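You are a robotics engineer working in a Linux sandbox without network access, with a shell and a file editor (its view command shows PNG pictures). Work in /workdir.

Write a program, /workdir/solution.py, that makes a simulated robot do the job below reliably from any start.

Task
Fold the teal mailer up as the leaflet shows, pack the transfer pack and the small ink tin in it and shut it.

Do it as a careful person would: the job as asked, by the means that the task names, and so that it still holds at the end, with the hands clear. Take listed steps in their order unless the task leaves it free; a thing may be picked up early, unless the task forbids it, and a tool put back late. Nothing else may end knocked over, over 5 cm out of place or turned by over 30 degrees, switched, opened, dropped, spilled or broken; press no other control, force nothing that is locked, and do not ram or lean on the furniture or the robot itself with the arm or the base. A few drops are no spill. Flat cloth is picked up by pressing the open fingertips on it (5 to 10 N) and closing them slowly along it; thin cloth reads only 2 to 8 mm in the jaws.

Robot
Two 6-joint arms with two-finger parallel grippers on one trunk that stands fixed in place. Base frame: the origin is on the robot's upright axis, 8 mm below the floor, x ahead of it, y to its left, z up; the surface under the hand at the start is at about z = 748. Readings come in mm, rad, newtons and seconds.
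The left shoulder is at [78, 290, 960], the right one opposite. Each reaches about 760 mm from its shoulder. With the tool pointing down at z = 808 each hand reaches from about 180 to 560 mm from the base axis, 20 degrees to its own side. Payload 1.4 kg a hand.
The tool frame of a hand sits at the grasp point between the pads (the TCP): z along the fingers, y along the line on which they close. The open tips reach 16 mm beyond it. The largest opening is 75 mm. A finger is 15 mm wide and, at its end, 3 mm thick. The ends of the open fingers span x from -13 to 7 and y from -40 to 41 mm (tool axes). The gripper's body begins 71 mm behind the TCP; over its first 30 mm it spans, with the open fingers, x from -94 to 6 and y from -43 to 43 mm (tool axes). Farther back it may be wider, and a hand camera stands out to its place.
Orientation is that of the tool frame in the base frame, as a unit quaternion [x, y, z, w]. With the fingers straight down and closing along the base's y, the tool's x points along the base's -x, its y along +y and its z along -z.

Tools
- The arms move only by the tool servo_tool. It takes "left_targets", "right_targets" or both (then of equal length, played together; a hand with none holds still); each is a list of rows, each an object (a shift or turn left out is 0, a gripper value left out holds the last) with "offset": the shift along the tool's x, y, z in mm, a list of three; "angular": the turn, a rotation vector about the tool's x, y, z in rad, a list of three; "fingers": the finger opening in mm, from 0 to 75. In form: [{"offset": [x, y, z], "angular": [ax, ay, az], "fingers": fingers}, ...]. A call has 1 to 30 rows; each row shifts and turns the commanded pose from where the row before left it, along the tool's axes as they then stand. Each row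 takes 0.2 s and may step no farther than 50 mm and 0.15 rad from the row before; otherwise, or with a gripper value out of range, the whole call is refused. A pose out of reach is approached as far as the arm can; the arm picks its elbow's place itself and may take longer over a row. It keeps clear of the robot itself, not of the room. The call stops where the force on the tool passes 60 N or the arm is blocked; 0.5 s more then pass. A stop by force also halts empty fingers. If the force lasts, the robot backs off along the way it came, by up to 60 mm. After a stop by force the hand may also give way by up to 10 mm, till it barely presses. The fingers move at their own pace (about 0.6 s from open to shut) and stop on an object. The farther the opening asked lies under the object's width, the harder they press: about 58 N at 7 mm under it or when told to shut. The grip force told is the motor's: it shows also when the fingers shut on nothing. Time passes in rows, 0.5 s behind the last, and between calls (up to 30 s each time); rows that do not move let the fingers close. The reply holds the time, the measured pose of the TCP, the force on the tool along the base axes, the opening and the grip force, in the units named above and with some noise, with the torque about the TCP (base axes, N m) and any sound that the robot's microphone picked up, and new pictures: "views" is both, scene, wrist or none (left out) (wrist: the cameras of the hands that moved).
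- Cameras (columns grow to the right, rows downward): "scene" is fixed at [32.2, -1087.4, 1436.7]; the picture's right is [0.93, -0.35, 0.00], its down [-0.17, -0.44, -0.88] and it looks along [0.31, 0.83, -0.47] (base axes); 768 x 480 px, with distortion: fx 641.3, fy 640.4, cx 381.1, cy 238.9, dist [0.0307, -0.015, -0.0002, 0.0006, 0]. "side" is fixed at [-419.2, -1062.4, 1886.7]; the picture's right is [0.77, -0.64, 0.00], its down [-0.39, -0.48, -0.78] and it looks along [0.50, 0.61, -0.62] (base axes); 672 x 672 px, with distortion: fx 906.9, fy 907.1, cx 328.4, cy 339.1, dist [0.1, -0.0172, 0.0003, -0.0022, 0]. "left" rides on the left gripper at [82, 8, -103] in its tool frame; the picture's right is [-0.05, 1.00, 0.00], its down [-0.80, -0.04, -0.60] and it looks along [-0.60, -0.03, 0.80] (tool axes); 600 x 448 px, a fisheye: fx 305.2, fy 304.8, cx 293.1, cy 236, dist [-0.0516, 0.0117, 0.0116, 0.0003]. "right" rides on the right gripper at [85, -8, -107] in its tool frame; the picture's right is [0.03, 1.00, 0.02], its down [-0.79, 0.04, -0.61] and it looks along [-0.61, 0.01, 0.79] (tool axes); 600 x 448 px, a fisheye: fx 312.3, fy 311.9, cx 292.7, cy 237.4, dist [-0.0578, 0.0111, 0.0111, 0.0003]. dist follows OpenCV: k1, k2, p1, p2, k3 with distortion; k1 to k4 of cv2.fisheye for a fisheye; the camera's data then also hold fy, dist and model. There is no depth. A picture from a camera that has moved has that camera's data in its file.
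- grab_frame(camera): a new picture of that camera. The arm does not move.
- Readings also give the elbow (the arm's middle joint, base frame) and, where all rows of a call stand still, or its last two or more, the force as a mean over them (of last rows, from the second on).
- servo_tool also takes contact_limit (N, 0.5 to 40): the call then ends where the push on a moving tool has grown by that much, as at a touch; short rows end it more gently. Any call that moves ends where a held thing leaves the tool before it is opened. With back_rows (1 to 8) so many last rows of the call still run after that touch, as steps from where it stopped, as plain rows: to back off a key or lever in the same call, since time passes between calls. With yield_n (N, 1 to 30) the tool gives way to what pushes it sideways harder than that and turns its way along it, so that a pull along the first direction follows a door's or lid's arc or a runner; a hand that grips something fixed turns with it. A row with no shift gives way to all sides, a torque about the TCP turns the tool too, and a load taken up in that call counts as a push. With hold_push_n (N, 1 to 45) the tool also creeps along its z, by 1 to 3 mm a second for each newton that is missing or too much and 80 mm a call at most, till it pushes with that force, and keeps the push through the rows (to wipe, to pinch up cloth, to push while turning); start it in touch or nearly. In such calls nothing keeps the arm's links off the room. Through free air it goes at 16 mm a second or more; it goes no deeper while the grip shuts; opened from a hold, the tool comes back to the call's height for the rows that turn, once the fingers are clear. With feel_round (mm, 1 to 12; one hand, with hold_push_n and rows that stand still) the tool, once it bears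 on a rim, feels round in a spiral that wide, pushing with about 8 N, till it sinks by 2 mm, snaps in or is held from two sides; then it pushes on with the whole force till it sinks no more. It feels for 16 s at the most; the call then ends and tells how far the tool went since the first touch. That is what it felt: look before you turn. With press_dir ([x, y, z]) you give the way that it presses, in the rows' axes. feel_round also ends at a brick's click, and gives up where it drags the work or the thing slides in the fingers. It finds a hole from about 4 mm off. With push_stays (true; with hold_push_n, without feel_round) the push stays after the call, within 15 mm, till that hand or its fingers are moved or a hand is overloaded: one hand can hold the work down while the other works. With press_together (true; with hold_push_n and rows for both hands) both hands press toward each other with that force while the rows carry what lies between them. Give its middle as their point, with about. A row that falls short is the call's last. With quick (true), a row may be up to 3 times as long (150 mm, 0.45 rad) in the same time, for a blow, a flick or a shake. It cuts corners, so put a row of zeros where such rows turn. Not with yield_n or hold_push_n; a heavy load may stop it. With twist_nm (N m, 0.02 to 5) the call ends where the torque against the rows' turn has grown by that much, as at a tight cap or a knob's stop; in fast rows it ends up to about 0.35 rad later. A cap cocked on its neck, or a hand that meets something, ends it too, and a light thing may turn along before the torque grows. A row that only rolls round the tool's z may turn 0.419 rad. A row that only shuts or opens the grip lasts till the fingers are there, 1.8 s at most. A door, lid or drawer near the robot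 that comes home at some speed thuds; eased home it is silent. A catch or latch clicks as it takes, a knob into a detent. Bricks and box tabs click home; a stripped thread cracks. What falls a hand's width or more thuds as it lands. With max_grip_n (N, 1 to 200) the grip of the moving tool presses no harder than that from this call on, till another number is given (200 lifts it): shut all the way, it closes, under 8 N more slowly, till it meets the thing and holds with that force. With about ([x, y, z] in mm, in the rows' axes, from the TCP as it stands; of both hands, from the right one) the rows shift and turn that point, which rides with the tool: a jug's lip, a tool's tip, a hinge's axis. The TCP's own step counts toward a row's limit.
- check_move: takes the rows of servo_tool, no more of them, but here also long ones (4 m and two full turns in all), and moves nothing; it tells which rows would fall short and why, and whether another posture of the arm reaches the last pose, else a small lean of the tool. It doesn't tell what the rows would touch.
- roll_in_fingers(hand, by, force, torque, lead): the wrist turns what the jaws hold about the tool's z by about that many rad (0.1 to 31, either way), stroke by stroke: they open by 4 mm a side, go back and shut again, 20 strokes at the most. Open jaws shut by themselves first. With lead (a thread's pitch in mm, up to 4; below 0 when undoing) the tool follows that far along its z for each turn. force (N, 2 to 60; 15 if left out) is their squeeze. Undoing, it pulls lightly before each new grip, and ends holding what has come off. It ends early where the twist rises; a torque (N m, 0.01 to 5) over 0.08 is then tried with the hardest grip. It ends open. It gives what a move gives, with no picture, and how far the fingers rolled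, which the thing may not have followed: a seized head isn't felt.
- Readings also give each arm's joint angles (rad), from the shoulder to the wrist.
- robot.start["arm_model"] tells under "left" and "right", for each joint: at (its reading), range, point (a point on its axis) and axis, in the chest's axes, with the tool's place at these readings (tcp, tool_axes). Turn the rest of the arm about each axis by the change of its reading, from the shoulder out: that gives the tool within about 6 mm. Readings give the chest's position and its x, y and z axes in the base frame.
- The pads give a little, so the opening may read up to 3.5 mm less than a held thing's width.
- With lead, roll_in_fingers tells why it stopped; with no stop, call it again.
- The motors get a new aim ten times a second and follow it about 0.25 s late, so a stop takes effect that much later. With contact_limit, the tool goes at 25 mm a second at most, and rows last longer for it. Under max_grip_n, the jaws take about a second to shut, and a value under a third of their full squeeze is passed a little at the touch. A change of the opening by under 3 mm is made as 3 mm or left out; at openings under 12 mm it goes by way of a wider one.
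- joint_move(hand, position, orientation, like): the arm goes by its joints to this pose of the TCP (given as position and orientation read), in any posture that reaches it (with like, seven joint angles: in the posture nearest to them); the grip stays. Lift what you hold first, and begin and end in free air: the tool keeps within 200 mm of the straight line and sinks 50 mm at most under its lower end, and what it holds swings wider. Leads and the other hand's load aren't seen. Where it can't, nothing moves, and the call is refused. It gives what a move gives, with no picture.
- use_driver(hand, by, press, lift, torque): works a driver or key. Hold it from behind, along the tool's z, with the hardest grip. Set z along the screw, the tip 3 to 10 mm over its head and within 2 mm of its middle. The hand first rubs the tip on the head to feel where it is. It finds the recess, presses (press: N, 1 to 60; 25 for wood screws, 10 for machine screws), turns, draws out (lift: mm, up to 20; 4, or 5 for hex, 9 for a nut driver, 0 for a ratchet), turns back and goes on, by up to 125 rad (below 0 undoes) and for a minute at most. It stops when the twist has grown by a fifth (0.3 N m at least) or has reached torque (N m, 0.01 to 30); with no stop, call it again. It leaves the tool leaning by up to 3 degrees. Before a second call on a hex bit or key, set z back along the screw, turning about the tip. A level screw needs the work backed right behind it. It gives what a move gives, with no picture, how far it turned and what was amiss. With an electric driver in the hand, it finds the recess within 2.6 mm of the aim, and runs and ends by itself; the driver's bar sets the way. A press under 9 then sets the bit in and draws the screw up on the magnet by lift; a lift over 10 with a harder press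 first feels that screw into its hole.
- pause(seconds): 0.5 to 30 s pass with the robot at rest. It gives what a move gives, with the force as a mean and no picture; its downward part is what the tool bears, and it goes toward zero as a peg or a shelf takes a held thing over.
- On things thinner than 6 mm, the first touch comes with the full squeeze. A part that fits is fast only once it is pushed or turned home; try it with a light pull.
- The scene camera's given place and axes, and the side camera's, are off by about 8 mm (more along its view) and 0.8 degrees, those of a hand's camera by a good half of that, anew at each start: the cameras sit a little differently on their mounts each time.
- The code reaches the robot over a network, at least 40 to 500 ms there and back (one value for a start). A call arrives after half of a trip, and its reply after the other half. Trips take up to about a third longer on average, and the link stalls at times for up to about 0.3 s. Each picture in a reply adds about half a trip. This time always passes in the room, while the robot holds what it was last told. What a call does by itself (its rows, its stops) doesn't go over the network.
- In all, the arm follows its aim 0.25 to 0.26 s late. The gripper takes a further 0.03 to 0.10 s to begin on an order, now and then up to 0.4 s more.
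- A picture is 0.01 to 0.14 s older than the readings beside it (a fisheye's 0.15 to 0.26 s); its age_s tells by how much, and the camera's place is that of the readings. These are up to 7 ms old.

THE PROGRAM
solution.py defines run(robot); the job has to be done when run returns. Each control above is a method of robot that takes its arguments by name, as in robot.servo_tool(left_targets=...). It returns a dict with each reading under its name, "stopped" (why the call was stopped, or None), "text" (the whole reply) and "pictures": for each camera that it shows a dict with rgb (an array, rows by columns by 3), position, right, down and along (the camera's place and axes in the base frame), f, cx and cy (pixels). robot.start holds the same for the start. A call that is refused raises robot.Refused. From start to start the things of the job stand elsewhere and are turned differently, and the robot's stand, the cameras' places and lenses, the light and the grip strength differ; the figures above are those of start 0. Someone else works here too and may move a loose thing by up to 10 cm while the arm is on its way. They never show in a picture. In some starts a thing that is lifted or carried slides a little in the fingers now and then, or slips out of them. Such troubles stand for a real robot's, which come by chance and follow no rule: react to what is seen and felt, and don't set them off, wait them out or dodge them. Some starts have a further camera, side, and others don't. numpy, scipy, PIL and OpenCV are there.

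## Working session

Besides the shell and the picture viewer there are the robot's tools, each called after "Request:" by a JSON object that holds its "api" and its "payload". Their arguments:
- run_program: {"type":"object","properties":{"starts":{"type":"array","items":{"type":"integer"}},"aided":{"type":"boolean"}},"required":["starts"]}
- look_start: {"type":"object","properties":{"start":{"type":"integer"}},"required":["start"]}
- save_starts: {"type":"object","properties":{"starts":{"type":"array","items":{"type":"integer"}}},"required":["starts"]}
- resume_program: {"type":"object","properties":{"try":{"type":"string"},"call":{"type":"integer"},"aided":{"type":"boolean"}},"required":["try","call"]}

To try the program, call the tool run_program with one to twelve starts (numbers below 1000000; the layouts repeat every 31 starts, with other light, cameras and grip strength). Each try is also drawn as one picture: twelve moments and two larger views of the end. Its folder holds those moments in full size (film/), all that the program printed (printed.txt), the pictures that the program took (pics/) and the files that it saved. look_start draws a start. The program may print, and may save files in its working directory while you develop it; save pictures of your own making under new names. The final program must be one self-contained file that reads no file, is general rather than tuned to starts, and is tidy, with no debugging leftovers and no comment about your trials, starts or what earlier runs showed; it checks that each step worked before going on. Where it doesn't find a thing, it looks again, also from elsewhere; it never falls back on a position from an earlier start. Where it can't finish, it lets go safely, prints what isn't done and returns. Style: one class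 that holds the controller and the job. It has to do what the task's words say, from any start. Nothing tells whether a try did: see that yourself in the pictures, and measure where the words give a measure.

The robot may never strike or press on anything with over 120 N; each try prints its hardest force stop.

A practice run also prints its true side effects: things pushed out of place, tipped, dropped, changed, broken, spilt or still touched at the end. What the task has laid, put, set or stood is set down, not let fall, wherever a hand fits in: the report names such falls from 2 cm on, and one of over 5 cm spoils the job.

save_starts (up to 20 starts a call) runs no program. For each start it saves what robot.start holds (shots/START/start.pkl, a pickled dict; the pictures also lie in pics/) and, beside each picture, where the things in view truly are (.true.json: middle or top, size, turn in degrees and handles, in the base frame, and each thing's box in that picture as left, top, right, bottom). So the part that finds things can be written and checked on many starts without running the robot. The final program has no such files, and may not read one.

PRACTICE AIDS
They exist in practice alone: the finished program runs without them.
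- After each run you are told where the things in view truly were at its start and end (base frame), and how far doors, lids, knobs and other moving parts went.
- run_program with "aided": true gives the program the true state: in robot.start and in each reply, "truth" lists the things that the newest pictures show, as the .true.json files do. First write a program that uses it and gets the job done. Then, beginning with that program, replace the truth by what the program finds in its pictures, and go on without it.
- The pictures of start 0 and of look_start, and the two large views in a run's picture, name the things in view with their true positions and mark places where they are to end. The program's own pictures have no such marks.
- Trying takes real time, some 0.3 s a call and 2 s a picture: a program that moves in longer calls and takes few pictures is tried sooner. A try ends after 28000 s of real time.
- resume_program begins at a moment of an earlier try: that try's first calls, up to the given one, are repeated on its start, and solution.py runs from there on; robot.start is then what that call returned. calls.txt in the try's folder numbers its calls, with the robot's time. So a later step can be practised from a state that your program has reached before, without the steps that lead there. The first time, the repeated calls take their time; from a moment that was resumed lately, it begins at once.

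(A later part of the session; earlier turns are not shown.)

View /workdir/v/a.png

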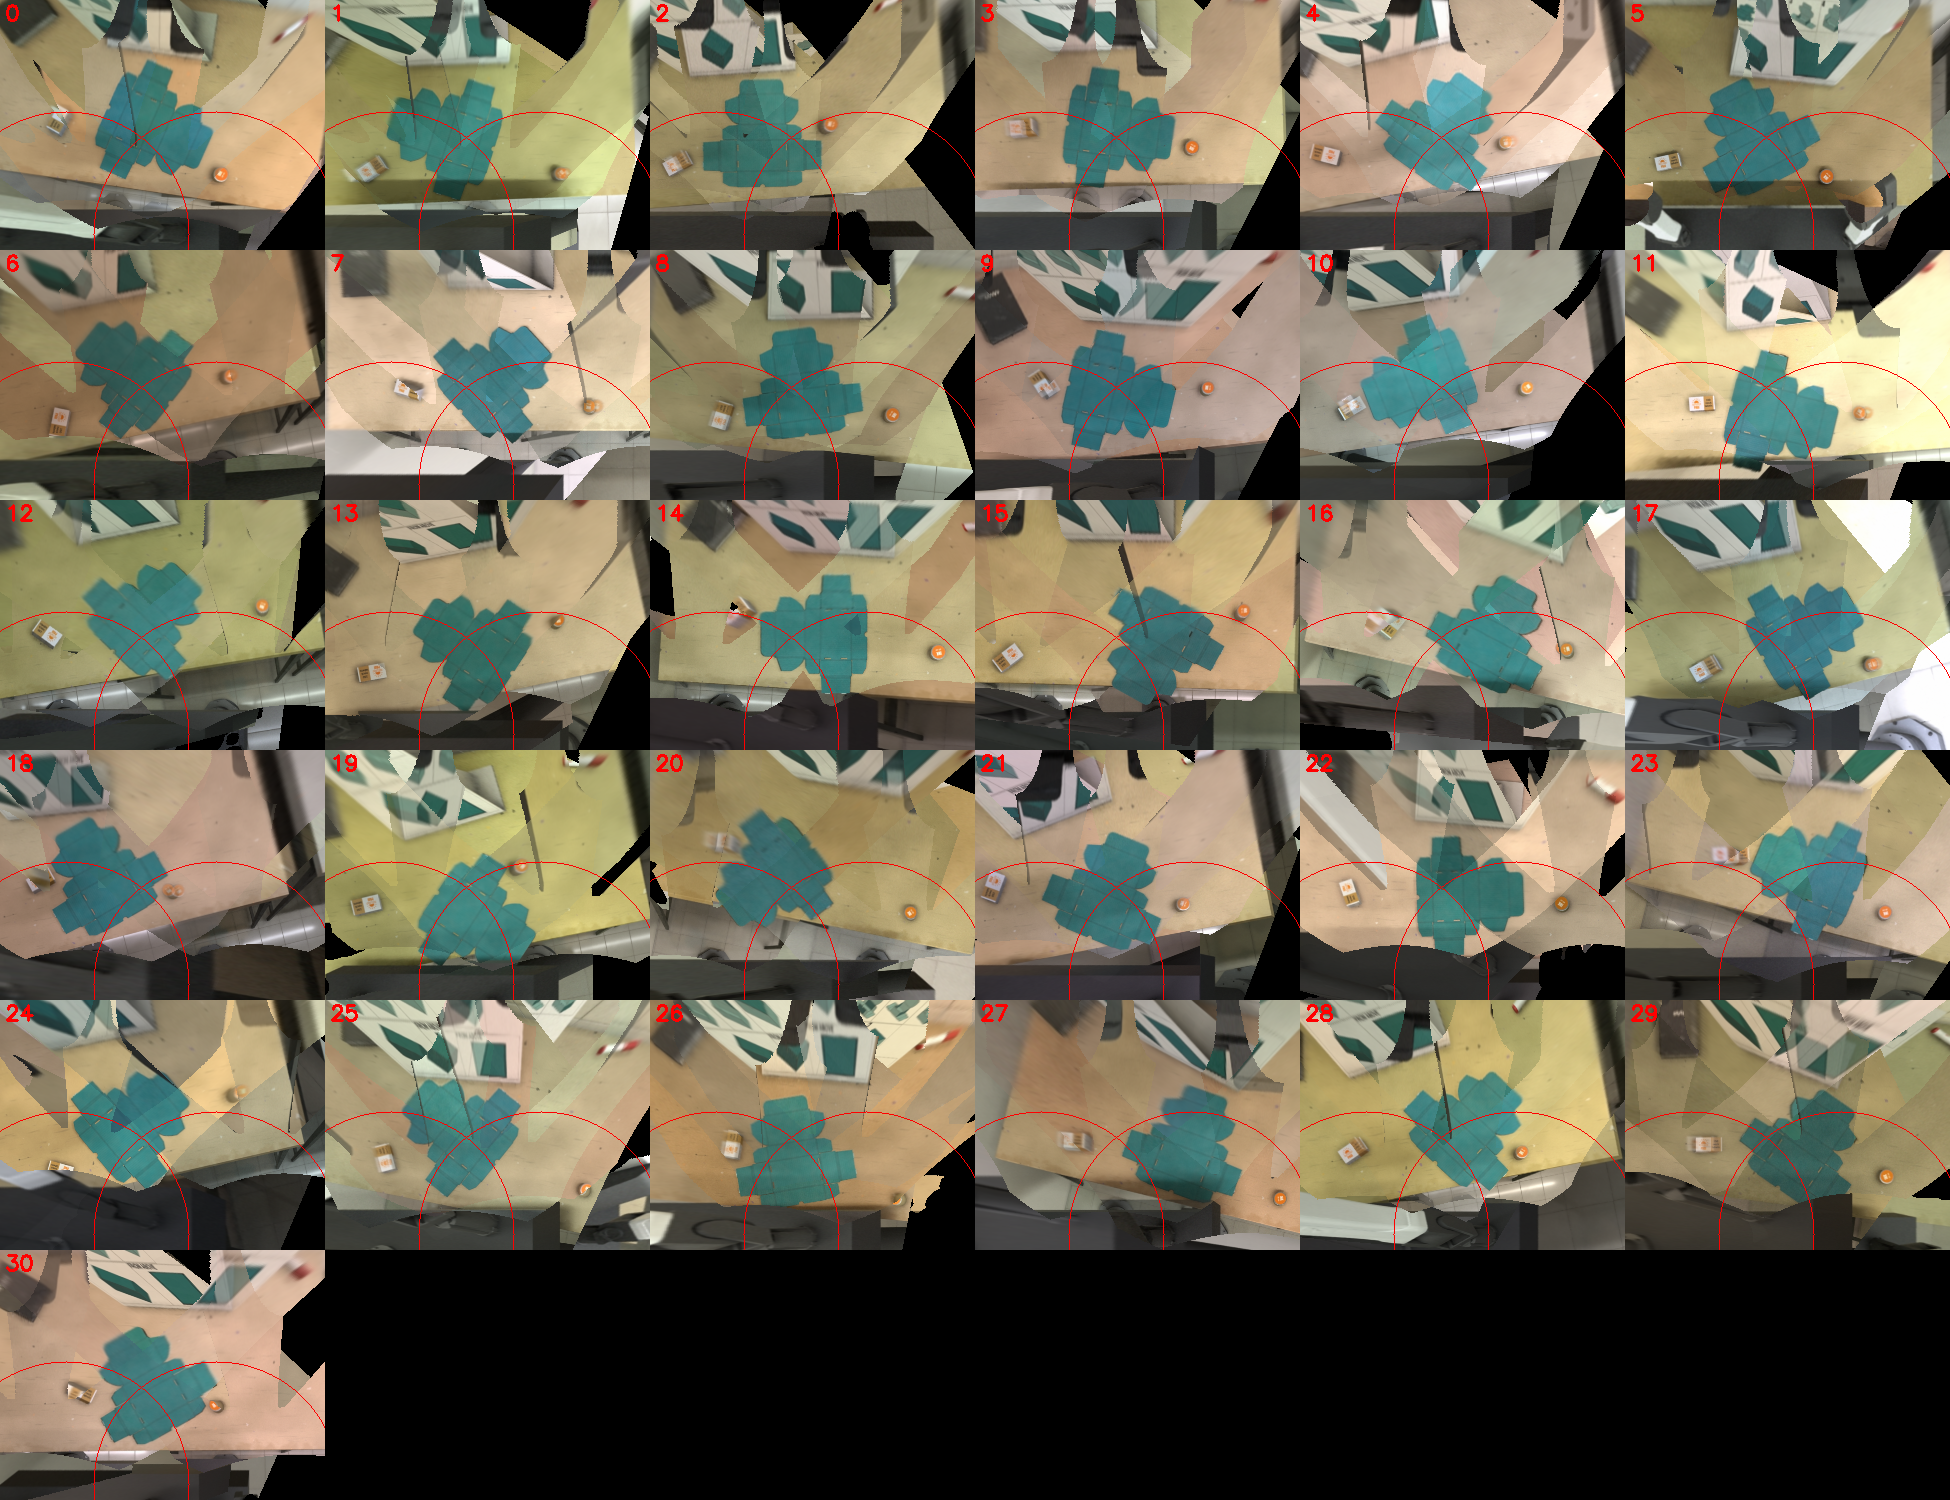

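```bash
cd /workdir; ls; ls dev src runs; cat src/p1_geometry.py
```

```text
L
dev
pics
runs
shots
solution.py
src
start0
v
dev:
__pycache__
base.py
c1.py
c2.py
c3.py
c4.py
c5.py
cam.py
core.py
exp.py
fit0.py
kin.py
m1.py
mk.sh
r1.py
r2.py
tools_summary.py

runs:
003_start8
004_start25
004_start8
005_start8
006_start8
007_start8
008_start8
009_start8

src:
p1_geometry.py
p2_vision.py
"""Folds the teal mailer up, packs the transfer pack and the ink tin, and shuts it.

Lengths are in mm, forces in N. The mailer's frame has its origin in the middle
of the floor panel: x along the width, y toward the lid, z up.
"""
import cv2
import numpy as np
from scipy.optimize import least_squares
from scipy.spatial.transform import Rotation

DEG = np.pi / 180
HANDS = ("left", "right")
UP = np.array([0.0, 0.0, 1.0])


# ------------------------------------------------------------------ poses

def rot(v):
    """Rotation matrix of a rotation vector."""
    v = np.asarray(v, float)
    a = np.sqrt(v @ v)
    if a < 1e-12:
        return np.eye(3)
    x, y, z = v / a
    k = np.array([[0, -z, y], [z, 0, -x], [-y, x, 0]])
    return np.eye(3) + np.sin(a) * k + (1 - np.cos(a)) * k @ k


def rotvec(r):
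    v = np.array([r[2, 1] - r[1, 2], r[0, 2] - r[2, 0], r[1, 0] - r[0, 1]]) / 2
    s, c = np.sqrt(v @ v), (r[0, 0] + r[1, 1] + r[2, 2] - 1) / 2
    if s < 1e-3 and c < 0:
        return Rotation.from_matrix(r[:3, :3]).as_rotvec()
    return v * (np.arctan2(s, c) / s if s > 1e-12 else 1)


def pose(r=None, p=(0, 0, 0)):
    t = np.eye(4)
    if r is not None:
        t[:3, :3] = r
    t[:3, 3] = p
    return t


def shift(x=0, y=0, z=0):
    return pose(None, (x, y, z))


def twist(x):
    return pose(rot(x[:3]), x[3:6])


def flat_pose(x, y, z, yaw):
    return pose(rot([0, 0, yaw * DEG]), (x, y, z))


def yaw_of(t):
    return np.arctan2(t[1, 0], t[0, 0]) / DEG


def inv(t):
    return pose(t[:3, :3].T, -t[:3, :3].T @ t[:3, 3])


def apply(t, p):
    return np.asarray(p, float) @ t[:3, :3].T + t[:3, 3]


def unit(v):
    v = np.asarray(v, float)
    return v / np.maximum(np.linalg.norm(v, axis=-1, keepdims=True), 1e-12)


def wrap(degrees):
    return (degrees + 180) % 360 - 180


def heading(degrees):
    return np.array([np.cos(degrees * DEG), np.sin(degrees * DEG), 0.0])


def blend(a, b, s):
    turn = rot(s * rotvec(a[:3, :3].T @ b[:3, :3]))
    return pose(a[:3, :3] @ turn, a[:3, 3] + s * (b[:3, 3] - a[:3, 3]))


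def aim(camera_side, lean=0, lean_to=0):
    """Tool axes: fingers down, the camera toward one heading, the wrist leant toward another."""
    x = heading(camera_side)
    return rot(lean * DEG * heading(lean_to + 90)) @ np.array([x, np.cross(-UP, x), -UP]).T


# ------------------------------------------------------------------ the arms

JOINTS = [0, 1, 3, 4, 5, 6]
TIP = shift(z=16)                                   # from the TCP to the fingers' ends
STIFFNESS = np.array([80, 80, 80, 17, 17, 14]) * 1e3  # N mm per rad
FRICTION_LAG = np.array([0.003, 0.012, 0.006, 0.004, 0.006, 0.006])
LINK_MASS = np.array([1.4, 1.0, 0.47, 0.4, 0.6])
# An arm's errors: joint offsets (6), sag per N m (4), its mount (6), its camera's mount (6).
ERROR_MEAN = np.r_[np.zeros(6), np.array([0.08, 0.1, 0.65, 0.8]) * DEG, np.zeros(12)]
ERROR_SPREAD = np.r_[[2 * DEG] * 6, np.array([0.07, 0.1, 0.2, 0.4]) * DEG,
                     np.array([0.4, 0.5, 0.01]) * DEG, [10.0, 8.0, 6.0], [0.3 * DEG] * 3, [2.5, 2.5, 5.0]]


def arm_chain(start, hand):
    m, chest = start["arm_model"][hand], np.array(start["chest position"])
    u, _, vt = np.linalg.svd(np.array(m["tool_axes"]).T)
    return {"at": np.array(m["at"])[JOINTS], "range": np.array(m["range"])[JOINTS],
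            "point": np.array(m["point"])[JOINTS] + chest, "axis": unit(np.array(m["axis"])[JOINTS]),
            "tip": pose(u @ vt, np.array(m["tcp"]) + chest) @ TIP}


def forward(chain, q):
    """Pose of the fingertips, with a point on and the direction of each joint's axis."""
    r, p, points, axes = np.eye(3), np.zeros(3), [], []
    for axis, point, angle in zip(chain["axis"], chain["point"], q - chain["at"]):
        points.append(r @ point + p)
        axes.append(r @ axis)
        turn = rot(axis * angle)
        p, r = p + r @ (point - turn @ point), r @ turn
    return pose(r, p) @ chain["tip"], np.array(points), np.array(axes)


def inverse(chain, goal, q, steps=25):
    """Joint angles near q for a fingertip pose, and by how much they miss it."""
    q = np.array(q, float)
    for _ in range(steps):
        t, points, axes = forward(chain, q)
        e = np.r_[goal[:3, 3] - t[:3, 3], 200 * rotvec(goal[:3, :3] @ t[:3, :3].T)]
        if e @ e < 2e-3:
            break
        j = np.r_[np.cross(axes, t[:3, 3] - points).T, 200 * axes.T]
        d = np.linalg.solve(j.T @ j + 10 * np.eye(6), j.T @ e)
        q += d * min(1, 0.5 / max(np.abs(d).max(), 1e-9))
        q[2] = max(q[2], 0.55)
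    return q, np.sqrt(e @ e)


def joint_error(chain, errors, q):
    """How far the links stand from the motors' readings: offsets, and sag under their weight."""
    t, p, a = forward(chain, q)
    centres = np.array([(p[1] + p[2]) / 2, (p[2] + p[3]) / 2, (p[3] + p[4]) / 2, p[5], apply(t, [-44, 0, -116])])
    torque = [9.81e-3 * (LINK_MASS[j - 1:] @ (centres[j - 1:] - p[j])) @ [a[j][1], -a[j][0], 0] for j in range(1, 5)]
    return errors[:6] + np.r_[0, errors[6:10] * torque, 0]


def true_tip(chain, errors, q):
    return twist(errors[10:16]) @ forward(chain, q + joint_error(chain, errors, q))[0]


def finger_hull(side, opening):
    """Corners of one finger in the fingertips' frame."""
    corners = [(7, 0, 0), (-7, 0, 0), (7, 4, 0), (-7, 4, 0), (10, 0, -82), (-60, 0, -82), (-50, 0, -58),
               (10, 22, -62), (10, 22, -82), (-60, 22, -82)]
    return np.array([(x, side * (y + opening / 2), z) for x, y, z in corners], float)


def arm_balls(chain, q):
    """Balls (x, y, z, radius) that cover an arm from the elbow to the root of the fingers."""
    t, p, a = forward(chain, q)
    body = [(x, y, -96, 24) for x in (-10, -44, -78) for y in (-28, 28)]
    body += [(-44, 0, -130, 33), (-44, 0, -165, 33), (-44, 0, -195, 35), (15, 0, -130, 12), (50, 0, -130, 12)]
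    body = np.array(body + [(93, 0, -130, 24)], float)
    links = [(*(p[3] + s * (p[2] - p[3])), 40) for s in np.linspace(0, 1, 7)] + [(*p[4], 42)]
    return np.r_[links, np.c_[apply(t, body[:, :3]), body[:, 3]]]


# ------------------------------------------------------------------ the mailer

HALF_CARD = 1.5
FLOOR_X, FLOOR_Y = 103.2, 61.4
WALL, EAR_X, WING_X, LID = 63.0, 99.8, 92.0, 119.7


def die_line():
    """The blank's panels: name -> (parent, point on the crease, crease direction, outline)."""
    def both(half):
        return half + [(-x, y) for x, y in half[::-1]]

    panels = {
        "floor": (None, (0, 0), (1, 0), both([(103.2, -61.4), (103.2, 61.4)])),
        "front": ("floor", (0, -61.4), (-1, 0), both([(99.8, -124.4), (99.8, -61.4)])),
        "back": ("floor", (0, 61.4), (1, 0), both([(99.8, 61.4), (99.8, 124.5)])),
        "lid": ("back", (0, 124.5), (1, 0), both([(92, 124.5), (92, 244.2)])),
        "tuck": ("lid", (0, 244.2), (1, 0), both([(88.5, 244.2), (88.5, 284), (84, 296), (72, 301)])),
    }
    ear = [(99.8, 64.5), (153, 64.5), (157, 68), (157, 106.5), (131, 120), (99.8, 122.5)]
    beside = {
        "outer": ("floor", 103.2, [(103.2, -61.4), (166.2, -61.4), (166.2, 61.4), (103.2, 61.4)]),
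        "top": ("outer", 166.2, [(166.2, -58), (172.9, -58), (172.9, 58), (166.2, 58)]),
        "inner": ("top", 172.9, [(172.9, -58), (234, -55), (234, 55), (172.9, 58)]),
        "front ear": ("front", 99.8, [(x, -y) for x, y in ear[::-1]]),
        "back ear": ("back", 99.8, ear),
        "wing": ("lid", 92, [(92, 128), (105, 132), (118, 141.5), (132, 157), (146.5, 178), (146.5, 220), (92, 238)]),
    }
    for side, s in (("left", -1), ("right", 1)):
        for name, (parent, crease, outline) in beside.items():
            parent = f"{side} {parent}" if parent in beside else parent
            panels[f"{side} {name}"] = (parent, (s * crease, 0), (0, -s), [(s * x, y) for x, y in outline[::s]])
    return {name: (parent, np.array([*point, 0.0]), np.array([*axis, 0.0]), np.array(outline, float))
            for name, (parent, point, axis, outline) in panels.items()}


PANELS = die_line()


def panel_poses(floor, angles):
    """For each panel, the pose that takes it from the flat blank to where it stands."""
    poses = {"floor": floor}
    for name, (parent, point, axis, _) in PANELS.items():
        if parent:
            r = rot(axis * angles[name] * DEG)
            poses[name] = poses[parent] @ pose(r, point - r @ point)
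    return poses


def edge_samples(step=5.0):
    """Points along all panels' edges, in the flat blank: panel number, point, outward direction."""
    rows = []
    for k, (_, _, _, outline) in enumerate(PANELS.values()):
        for a, b in zip(outline, np.roll(outline, -1, 0)):
            length, t = np.linalg.norm(b - a), unit(b - a)
            if length > 10:
                rows += [(k, *(a + t * s), 0, t[1], -t[0], 0) for s in np.linspace(3, length - 3, int(length / step))]
    rows = np.array(rows)
    notch = (np.abs(rows[:, 1]) < 13) & (rows[:, 2] < -120)
    tab = (np.abs(rows[:, 1]) > 233) & (np.abs(np.abs(rows[:, 2]) - 31.5) < 12)
    rows = rows[~notch & ~tab]
    return rows[:, 0].astype(int), rows[:, 1:4], rows[:, 4:7]


EDGE_PANEL, EDGE_POINT, EDGE_OUT = edge_samples()


def card_depth(poses, eye, points):
    """Where the rays from the eye through the points first meet card, as a share of the way."""
    depth = np.full(len(points), np.inf)
    for name, t in poses.items():
        outline = PANELS[name][3]
        o, d = apply(inv(t), eye), (points - eye) @ t[:3, :3]
        s = (np.sign(o[2]) * HALF_CARD - o[2]) / np.where(np.abs(d[:, 2]) < 1e-6, 1e-6, d[:, 2])
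        hit = o[:2] + s[:, None] * d[:, :2]
        along = np.roll(outline, -1, 0) - outline
        out = np.c_[along[:, 1], -along[:, 0]]
        inside = (hit @ out.T <= (outline * out).sum(1)).all(1) & (s > 0)
        depth = np.where(inside, np.minimum(depth, s), depth)
    return depth
```

```bash
cd /workdir; cat src/p2_vision.py; cat dev/exp.py; cat dev/base.py; cat L
```

```text
# ------------------------------------------------------------------ pictures

def camera_pose(picture):
    u, _, vt = np.linalg.svd(np.array([picture["right"], picture["down"], picture["along"]], float).T)
    return pose(u @ vt, picture["position"])


def project(view, points, camera=None):
    c = apply(inv(view["pose"] if camera is None else camera), points)
    d = view["dist"]
    if view["model"] == "fisheye":
        r = np.maximum(np.hypot(c[..., 0], c[..., 1]), 1e-9)
        angle = np.arctan2(r, c[..., 2])
        a2 = np.minimum(angle, 1.4) ** 2
        scale = angle * (1 + a2 * (d[0] + a2 * (d[1] + a2 * (d[2] + a2 * d[3])))) / r
        x, y = c[..., 0] * scale, c[..., 1] * scale
    else:
        z = np.maximum(c[..., 2], 1.0)
        a, b = c[..., 0] / z, c[..., 1] / z
        r2 = np.minimum(a * a + b * b, 1.5)
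        k = 1 + r2 * (d[0] + r2 * (d[1] + r2 * d[4]))
        x = a * k + 2 * d[2] * a * b + d[3] * (r2 + 2 * a * a)
        y = b * k + d[2] * (r2 + 2 * b * b) + 2 * d[3] * a * b
    return np.clip(np.stack([view["f"] * x + view["cx"], view["fy"] * y + view["cy"]], -1), -1e4, 1e4)


def sample(image, uv):
    """Values of an image at an array of pixel positions; zero outside it."""
    grid = uv.astype(np.float32).reshape(len(uv), -1, 2)
    return cv2.remap(image, grid[..., 0], grid[..., 1], cv2.INTER_LINEAR).reshape(uv.shape[:-1] + image.shape[2:])


def make_view(picture, camera, hulls=(), balls=()):
    """A picture ready for measuring: its colours, its tealness, and where the robot doesn't hide it."""
    view = {k: picture[k] for k in ("f", "fy", "cx", "cy", "dist", "model")}
    rgb = cv2.GaussianBlur(picture["rgb"].astype(np.float32), (0, 0), 0.7)
    chroma = rgb[..., 1] + rgb[..., 2] - 2 * rgb[..., 0]
    view.update(pose=camera, rgb=rgb, chroma=chroma, teal=chroma / (rgb.sum(-1) + 20))
    clear = np.zeros(rgb.shape[:2], np.uint8)
    clear[3:-3, 3:-3] = 1
    if view["model"] == "fisheye":
        rows, columns = np.indices(clear.shape)
        clear[np.hypot(columns - view["cx"], rows - view["cy"]) > 1.02 * view["f"]] = 0
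    for hull in hulls:
        dense = np.concatenate([(s * hull[:, None] + (1 - s) * hull[None]).reshape(-1, 3) for s in (0.25, 0.5)])
        cv2.fillConvexPoly(clear, cv2.convexHull(project(view, dense).astype(np.int32)), 0)
    for *centre, radius in balls:
        ahead = apply(inv(camera), centre)
        if ahead[2] > 0:
            u, v = project(view, centre)
            cv2.circle(clear, (int(u), int(v)), int(view["f"] * np.arcsin(min(1, radius / np.linalg.norm(ahead)))), 0, -1)
    view["clear"] = cv2.erode(clear, np.ones((11, 11), np.uint8)).astype(np.float32)
    return view


def outline_in(view, poses):
    """The edge samples that should show against the room: numbers, points in the blank, pixels, normals."""
    eye = view["pose"][:3, 3]
    t = np.array(list(poses.values()))[EDGE_PANEL]
    facing = (unit(eye - np.einsum("nij,nj->ni", t[:, :3, :3], EDGE_POINT) - t[:, :3, 3]) * t[:, :3, 2]).sum(1)
    local = EDGE_POINT + np.sign(facing)[:, None] * HALF_CARD * UP
    points = np.einsum("nij,nj->ni", t[:, :3, :3], local) + t[:, :3, 3]
    out = np.einsum("nij,nj->ni", t[:, :3, :3], EDGE_OUT)
    along = np.cross(t[:, :3, 2], out)
    aside = unit(np.cross(along, points - eye))
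    aside *= np.sign((aside * out).sum(1))[:, None] * np.linalg.norm(points - eye, axis=1)[:, None] / view["f"]
    shown = (np.abs(facing) > 0.12) & (card_depth(poses, eye, points - 2.5 * aside) < np.inf)
    for beyond in (points + 0.7 * aside, points + 3 * aside + 2 * unit(aside)):
        shown &= card_depth(poses, eye, beyond) == np.inf
    uv = project(view, points)
    tangent = project(view, points + along) - uv
    normal = unit(np.c_[tangent[:, 1], -tangent[:, 0]])
    normal *= np.sign(((project(view, points + aside) - uv) * normal).sum(1))[:, None]
    numbers = np.flatnonzero(shown & (sample(view["clear"], uv) > 0.99))
    return numbers, local[numbers], uv[numbers], normal[numbers]


def find_edges(view, uv, normal, reach):
    """Along each normal, the offset in pixels to where the teal ends; NaN where it doesn't."""
    s = np.arange(-reach - 3, reach + 3.01, 0.5)
    grid = uv[:, None] + s[None, :, None] * normal[:, None]
    teal, chroma, clear = (sample(view[k], grid) for k in ("teal", "chroma", "clear"))
    drop = chroma[:, 5:-7] - chroma[:, 7:-5]
    ends = (teal[:, :-12] > 0.2) & (teal[:, 12:] < 0.45 * teal[:, :-12]) & (clear[:, 12:] > 0.99)
    score = drop * ends * (1 - 0.5 * np.abs(s[6:-6]) / reach)
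    rows, k = np.arange(len(uv)), np.clip(score.argmax(1), 1, drop.shape[1] - 2)
    a, b, c = drop[rows, k - 1], drop[rows, k], drop[rows, k + 1]
    offset = s[k + 6] + 0.25 * np.clip((a - c) / np.minimum(a - 2 * b + c, -1e-3), -2, 2)
    return np.where(score[rows, k] > 3, offset, np.nan)


def fit_mailer(views, floor, angles, spread, loose=None, slack=(0.25, 0.8), reaches=(12, 8, 5, 3, 2)):
    """Pulls the model's outline onto the pictures' edges.

    spread: how far the floor may be off (x, y, z, yaw); loose: the same for creases, by name;
    slack: the same for each camera (degrees, mm).
    """
    loose = loose or {}
    own = 4 + len(loose)
    sigma = np.r_[spread, list(loose.values()), np.tile([slack[0] * DEG] * 3 + [slack[1]] * 3 + [0.3], len(views))]

    def state(z):
        x = z * sigma
        bent = {**angles, **{name: angles[name] + a for name, a in zip(loose, x[4:own])}}
        rest = x[own:].reshape(-1, 7)
        return floor @ flat_pose(*x[:4]), bent, [v["pose"] @ twist(r) for v, r in zip(views, rest)], rest[:, 6]

    def misses(z, found):
        where, bent, cameras, bleed = state(z)
        poses = np.array(list(panel_poses(where, bent).values()))
        parts = []
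        for view, camera, b, (numbers, local, target, normal) in zip(views, cameras, bleed, found):
            t = poses[EDGE_PANEL[numbers]]
            points = np.einsum("nij,nj->ni", t[:, :3, :3], local) + t[:, :3, 3]
            parts.append(((project(view, points, camera) - target) * normal).sum(1) + b)
        return np.concatenate(parts)

    z, eye = np.zeros(len(sigma)), np.eye(len(sigma))
    for reach in reaches:
        where, bent, cameras, _ = state(z)
        poses, found, expected = panel_poses(where, bent), [], []
        for view, camera in zip(views, cameras):
            numbers, local, uv, normal = outline_in({**view, "pose": camera}, poses)
            offset = find_edges(view, uv, normal, reach) if len(uv) else np.zeros(0)
            ok = np.isfinite(offset)
            found.append((numbers[ok], local[ok], uv[ok] + offset[ok, None] * normal[ok], normal[ok]))
            expected.append(numbers)
        scale = max(0.7, reach / 4)
        for _ in range(3):
            r = misses(z, found)
            j = np.array([(misses(z + 1e-3 * e, found) - r) / 1e-3 for e in eye]).T
            step = np.zeros(len(z))
            for _ in range(4):
                w = 1 / (scale ** 2 + (r + j @ step) ** 2) / 2
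                information = j.T @ (j * w[:, None]) + eye
                step = -np.linalg.solve(information, j.T @ (w * r) + z)
            z = z + step
    where, bent, cameras, _ = state(z)
    matched = np.concatenate([f[0] for f in found])[np.abs(misses(z, found)) < 1.6]
    hits, due = (np.bincount(EDGE_PANEL[n], minlength=len(PANELS)) for n in (matched, np.concatenate(expected)))
    covariance = np.linalg.inv(information) * np.outer(sigma, sigma)
    return {"floor": where, "angles": bent, "cameras": cameras, "covariance": covariance,
            "hits": dict(zip(PANELS, hits)), "due": dict(zip(PANELS, due)),
            "count": hits.sum(), "share": hits.sum() / max(due.sum(), 1)}


def table_grid(z, cell):
    """Points of the table's plane in front of the robot, rows along x and columns along y."""
    x, y = np.meshgrid(np.arange(0, 1100, cell), np.arange(-850, 750, cell), indexing="ij")
    return np.stack([x, y, np.full(x.shape, z)], -1)


def search_blank(view, z):
    """The flat blank's best rough place in a picture, and how much of it is seen there (0 to 1)."""
    cell, half = 6.0, 54
    grid = table_grid(z, cell)
    uv = project(view, grid)
    teal, bright = sample(view["teal"], uv), sample(view["rgb"], uv).sum(-1)
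    evidence = np.where(teal > 0.24, 1.0, np.where(bright > 230, -1.0, -0.2)) * (sample(view["clear"], uv) > 0.99)
    evidence = np.pad(evidence.astype(np.float32), half)
    best = (0.0, None)
    for yaw in range(0, 360, 4):
        shape = np.zeros((2 * half + 1,) * 2, np.float32)
        for _, _, _, outline in PANELS.values():
            corners = outline @ rot([0, 0, yaw * DEG])[:2, :2].T / cell + half
            cv2.fillConvexPoly(shape, np.round(corners[:, ::-1] * 16).astype(np.int32), 1.0, shift=4)
        _, score, _, (column, row) = cv2.minMaxLoc(cv2.matchTemplate(evidence, shape / shape.sum(), cv2.TM_CCORR))
        if score > best[0]:
            best = (score, flat_pose(*grid[row, column], yaw))
    return best[::-1]


def sight_blank(view, floor, rough):
    """The camera's pose in the flat blank's frame, with a weight matrix; None if the blank doesn't fit."""
    fit = fit_mailer([view], floor, dict.fromkeys(PANELS, 0.0), [1e-3] * 4, slack=(4, 25),
                     reaches=(30, 22, 14, 8, 5, 3, 2, 2) if rough else (16, 10, 5, 3, 2, 2))
    if fit["count"] < 70 or fit["share"] < 0.65:
        return None
    covariance = fit["covariance"][4:10, 4:10] + np.diag([(0.15 * DEG) ** 2] * 3 + [0.7 ** 2] * 3)
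    return inv(floor) @ fit["cameras"][0], np.linalg.cholesky(np.linalg.inv(covariance)).T
from base import *
import cv2,os
from cam import proj
np.set_printoptions(suppress=True,linewidth=200,precision=1)
SH={'back wall':'B','front wall':'F','lid':'lid','tuck flap':'tuck'}
for sd in('left','right'):
    for n,k in {'back ear':'be','front ear':'fe','outer wall':'o','wall top':'t','inner wall':'i','lid wing':'w'}.items(): SH[f'{sd} {n}']=sd[0].upper()+k
LAG=np.array([.003,.014,.006,.004,.007,.007])
class Exp(Base):
    def __init__(s,robot,calrun=None,resume=None):
        super().__init__(robot); s.n=0; s.shots=[]; s.ncall=0
        if resume:
            s.__dict__.update(pickle.load(open(f'/workdir/runs/{resume}.pkl','rb')))
        else:
            s.cal,s.M=pickle.load(open(f'/workdir/runs/{calrun}/cal.pkl','rb'))
            s.goal={h:s.now(h) for h in H}; s.qg={h:s.q(h) for h in H}; s.lag={h:np.zeros(6) for h in H}
    def save(s,name):
        pickle.dump({k:getattr(s,k) for k in('cal','M','goal','qg','lag','cmd','arm')},open(name+'.pkl','wb')); s.log('SAVED',name,'clock',s.r['clock'])
    def now(s,h): return true_pose(s.arm[h],s.cal[h],s.arm[h].ik(s.read(h),s.q(h))[0])@pose(None,[0,0,16])
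    def tip(s,h): return (inv(s.M)@s.now(h))[:3,3]
    def nominal(s,h,G):
        a,c=s.arm[h],s.cal[h]; q0=s.qg[h]
        d=lambda q:c[:6]+np.r_[0,c[6:10],0]*gravity(a,q)
        ql,e=a.ik(inv(twist(c[10:16]))@G@pose(None,[0,0,-16]),q0+d(q0),-0.1); q=ql-d(ql)
        if e>1 or (q<a.rng[:,0]).any() or (q>a.rng[:,1]).any(): s.log('UNREACH',h,round(e,1),q.round(2).tolist())
        s.lag[h]=np.clip(s.lag[h]+(q-q0)*2,-LAG,LAG); s.qg[h]=q
        return a.fk(q+s.lag[h])
    def P(s,p,az,tilt=(0,0)): return s.M@pose(tool(az,tilt),p)
    def go(s,left=None,right=None,step=30,turn=.11,lf=None,rf=None,**kw):
        W={h:(g if isinstance(g,list) else [g]) for h,g in(('left',left),('right',right)) if g is not None}; paths={h:[] for h in W}
        for i in range(max(map(len,W.values()))):
            G={h:w[min(i,len(w)-1)] for h,w in W.items()}; n=max(len(s.line(s.goal[h],G[h],step,turn)) for h in W)
            for h in W:
                paths[h]+=[s.nominal(h,blend(s.goal[h],G[h],(k+1)/n)) for k in range(n)]; s.goal[h]=G[h]
        return s.play(paths,{h:f for h,f in(('left',lf),('right',rf)) if f is not None},**kw)
    def look(s,tag,cams=('scene',)):
        T={}
        for c in cams:
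            r=s.robot.grab_frame(camera=c); T.update({t['name']:t for t in r['truth']}); p=r['pictures'][c]; im=p['rgb'][...,::-1]
            if c in('scene','side'):
                u=proj(p,app(s.M,[0,30,60])); k=p['f']/np.linalg.norm(s.M[:3,3]-p['position']); w=500*k
                im=cv2.warpAffine(im,np.array([[w/480,0,u[0]-w/2],[0,w/480,u[1]-w*3/8]]),(480,360),flags=cv2.INTER_CUBIC|cv2.WARP_INVERSE_MAP)
            else: im=cv2.resize(im,(480,360),interpolation=cv2.INTER_AREA)
            im=im.copy(); cv2.putText(im,tag,(5,20),0,.6,(0,0,255),2); s.shots.append(im)
        S=s.shots+[s.shots[0]*0]*(-len(s.shots)%4); cv2.imwrite('m.png',np.vstack([np.hstack(S[i:i+4]) for i in range(0,len(S),4)]))
        a=' '.join(f"{k}={T['teal mailer '+n]['now']:.0f}" for n,k in SH.items() if 'teal mailer '+n in T and abs(T['teal mailer '+n]['now'])>.6)
        m=T.get('teal mailer'); mm=''
        if m: mm=f"box{app(inv(s.M),m['centre']).round(0)} yaw{m['yaw']:.0f} tilt{m['tilt']}"
        s.log(tag,'|',a,'|',mm,*[f"{h[0]}{s.tip(h)} F{(s.M[:3,:3].T@s.r[h+'_contact_force']).round(0)}" for h in H]); s.truth=T
from kin import *
import pickle,time
H=('left','right')
class Base:
    def __init__(s,robot):
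        s.robot=robot; s.r=robot.start; s.arm={h:Arm(robot.start,h) for h in H} if 'arm_model' in robot.start else None
        s.cmd={h:s.read(h) for h in H}; s.rec=[]; s.logf=open('log.txt','w')
    def log(s,*a): print(*a,file=s.logf,flush=True)
    def read(s,h): return pose(Rot.from_quat(s.r[h+'_orientation']).as_matrix(),s.r[h+'_position'])
    def q(s,h): return np.array(s.r[h+'_joint angles'])[JI]
    def play(s,paths,fingers={},**kw):
        n=max(len(p) for p in paths.values()); views=kw.pop('views',None)
        for i in range(0,n,30):
            a={}
            for h,p in paths.items():
                rows=[]
                for k in range(i,min(n,i+30)):
                    G=p[min(k,len(p)-1)]; D=inv(s.cmd[h])@G; s.cmd[h]=G
                    rows.append({'offset':D[:3,3].tolist(),'angular':rvec(D[:3,:3]).tolist()})
                    if h in fingers: rows[-1]['fingers']=fingers[h]
                a[h+'_targets']=rows
            if views and i+30>=n: a['views']=views
            s.r=s.robot.servo_tool(**a,**kw)
            s.rec.append((dict(s.cmd),{k:v for k,v in s.r.items() if k not in('pictures','truth','text')})); pickle.dump(s.rec,open('rec.pkl','wb'))
            if s.r['stopped']: s.log('STOP',s.r['stopped']); break
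        return s.r
    def line(s,A,B,step=35,turn=0.13):
        D=inv(A)@B; n=int(max(np.linalg.norm(D[:3,3])/step,np.linalg.norm(rvec(D[:3,:3]))/turn))+1
        return [blend(A,B,(k+1)/n) for k in range(n)]
#!/bin/bash
d=$(ls -d /workdir/runs/* | sort | tail -1); echo $d; cat $d/log.txt; tail -5 $d/printed.txt; cp $d/m.png /workdir/v/m.png
```

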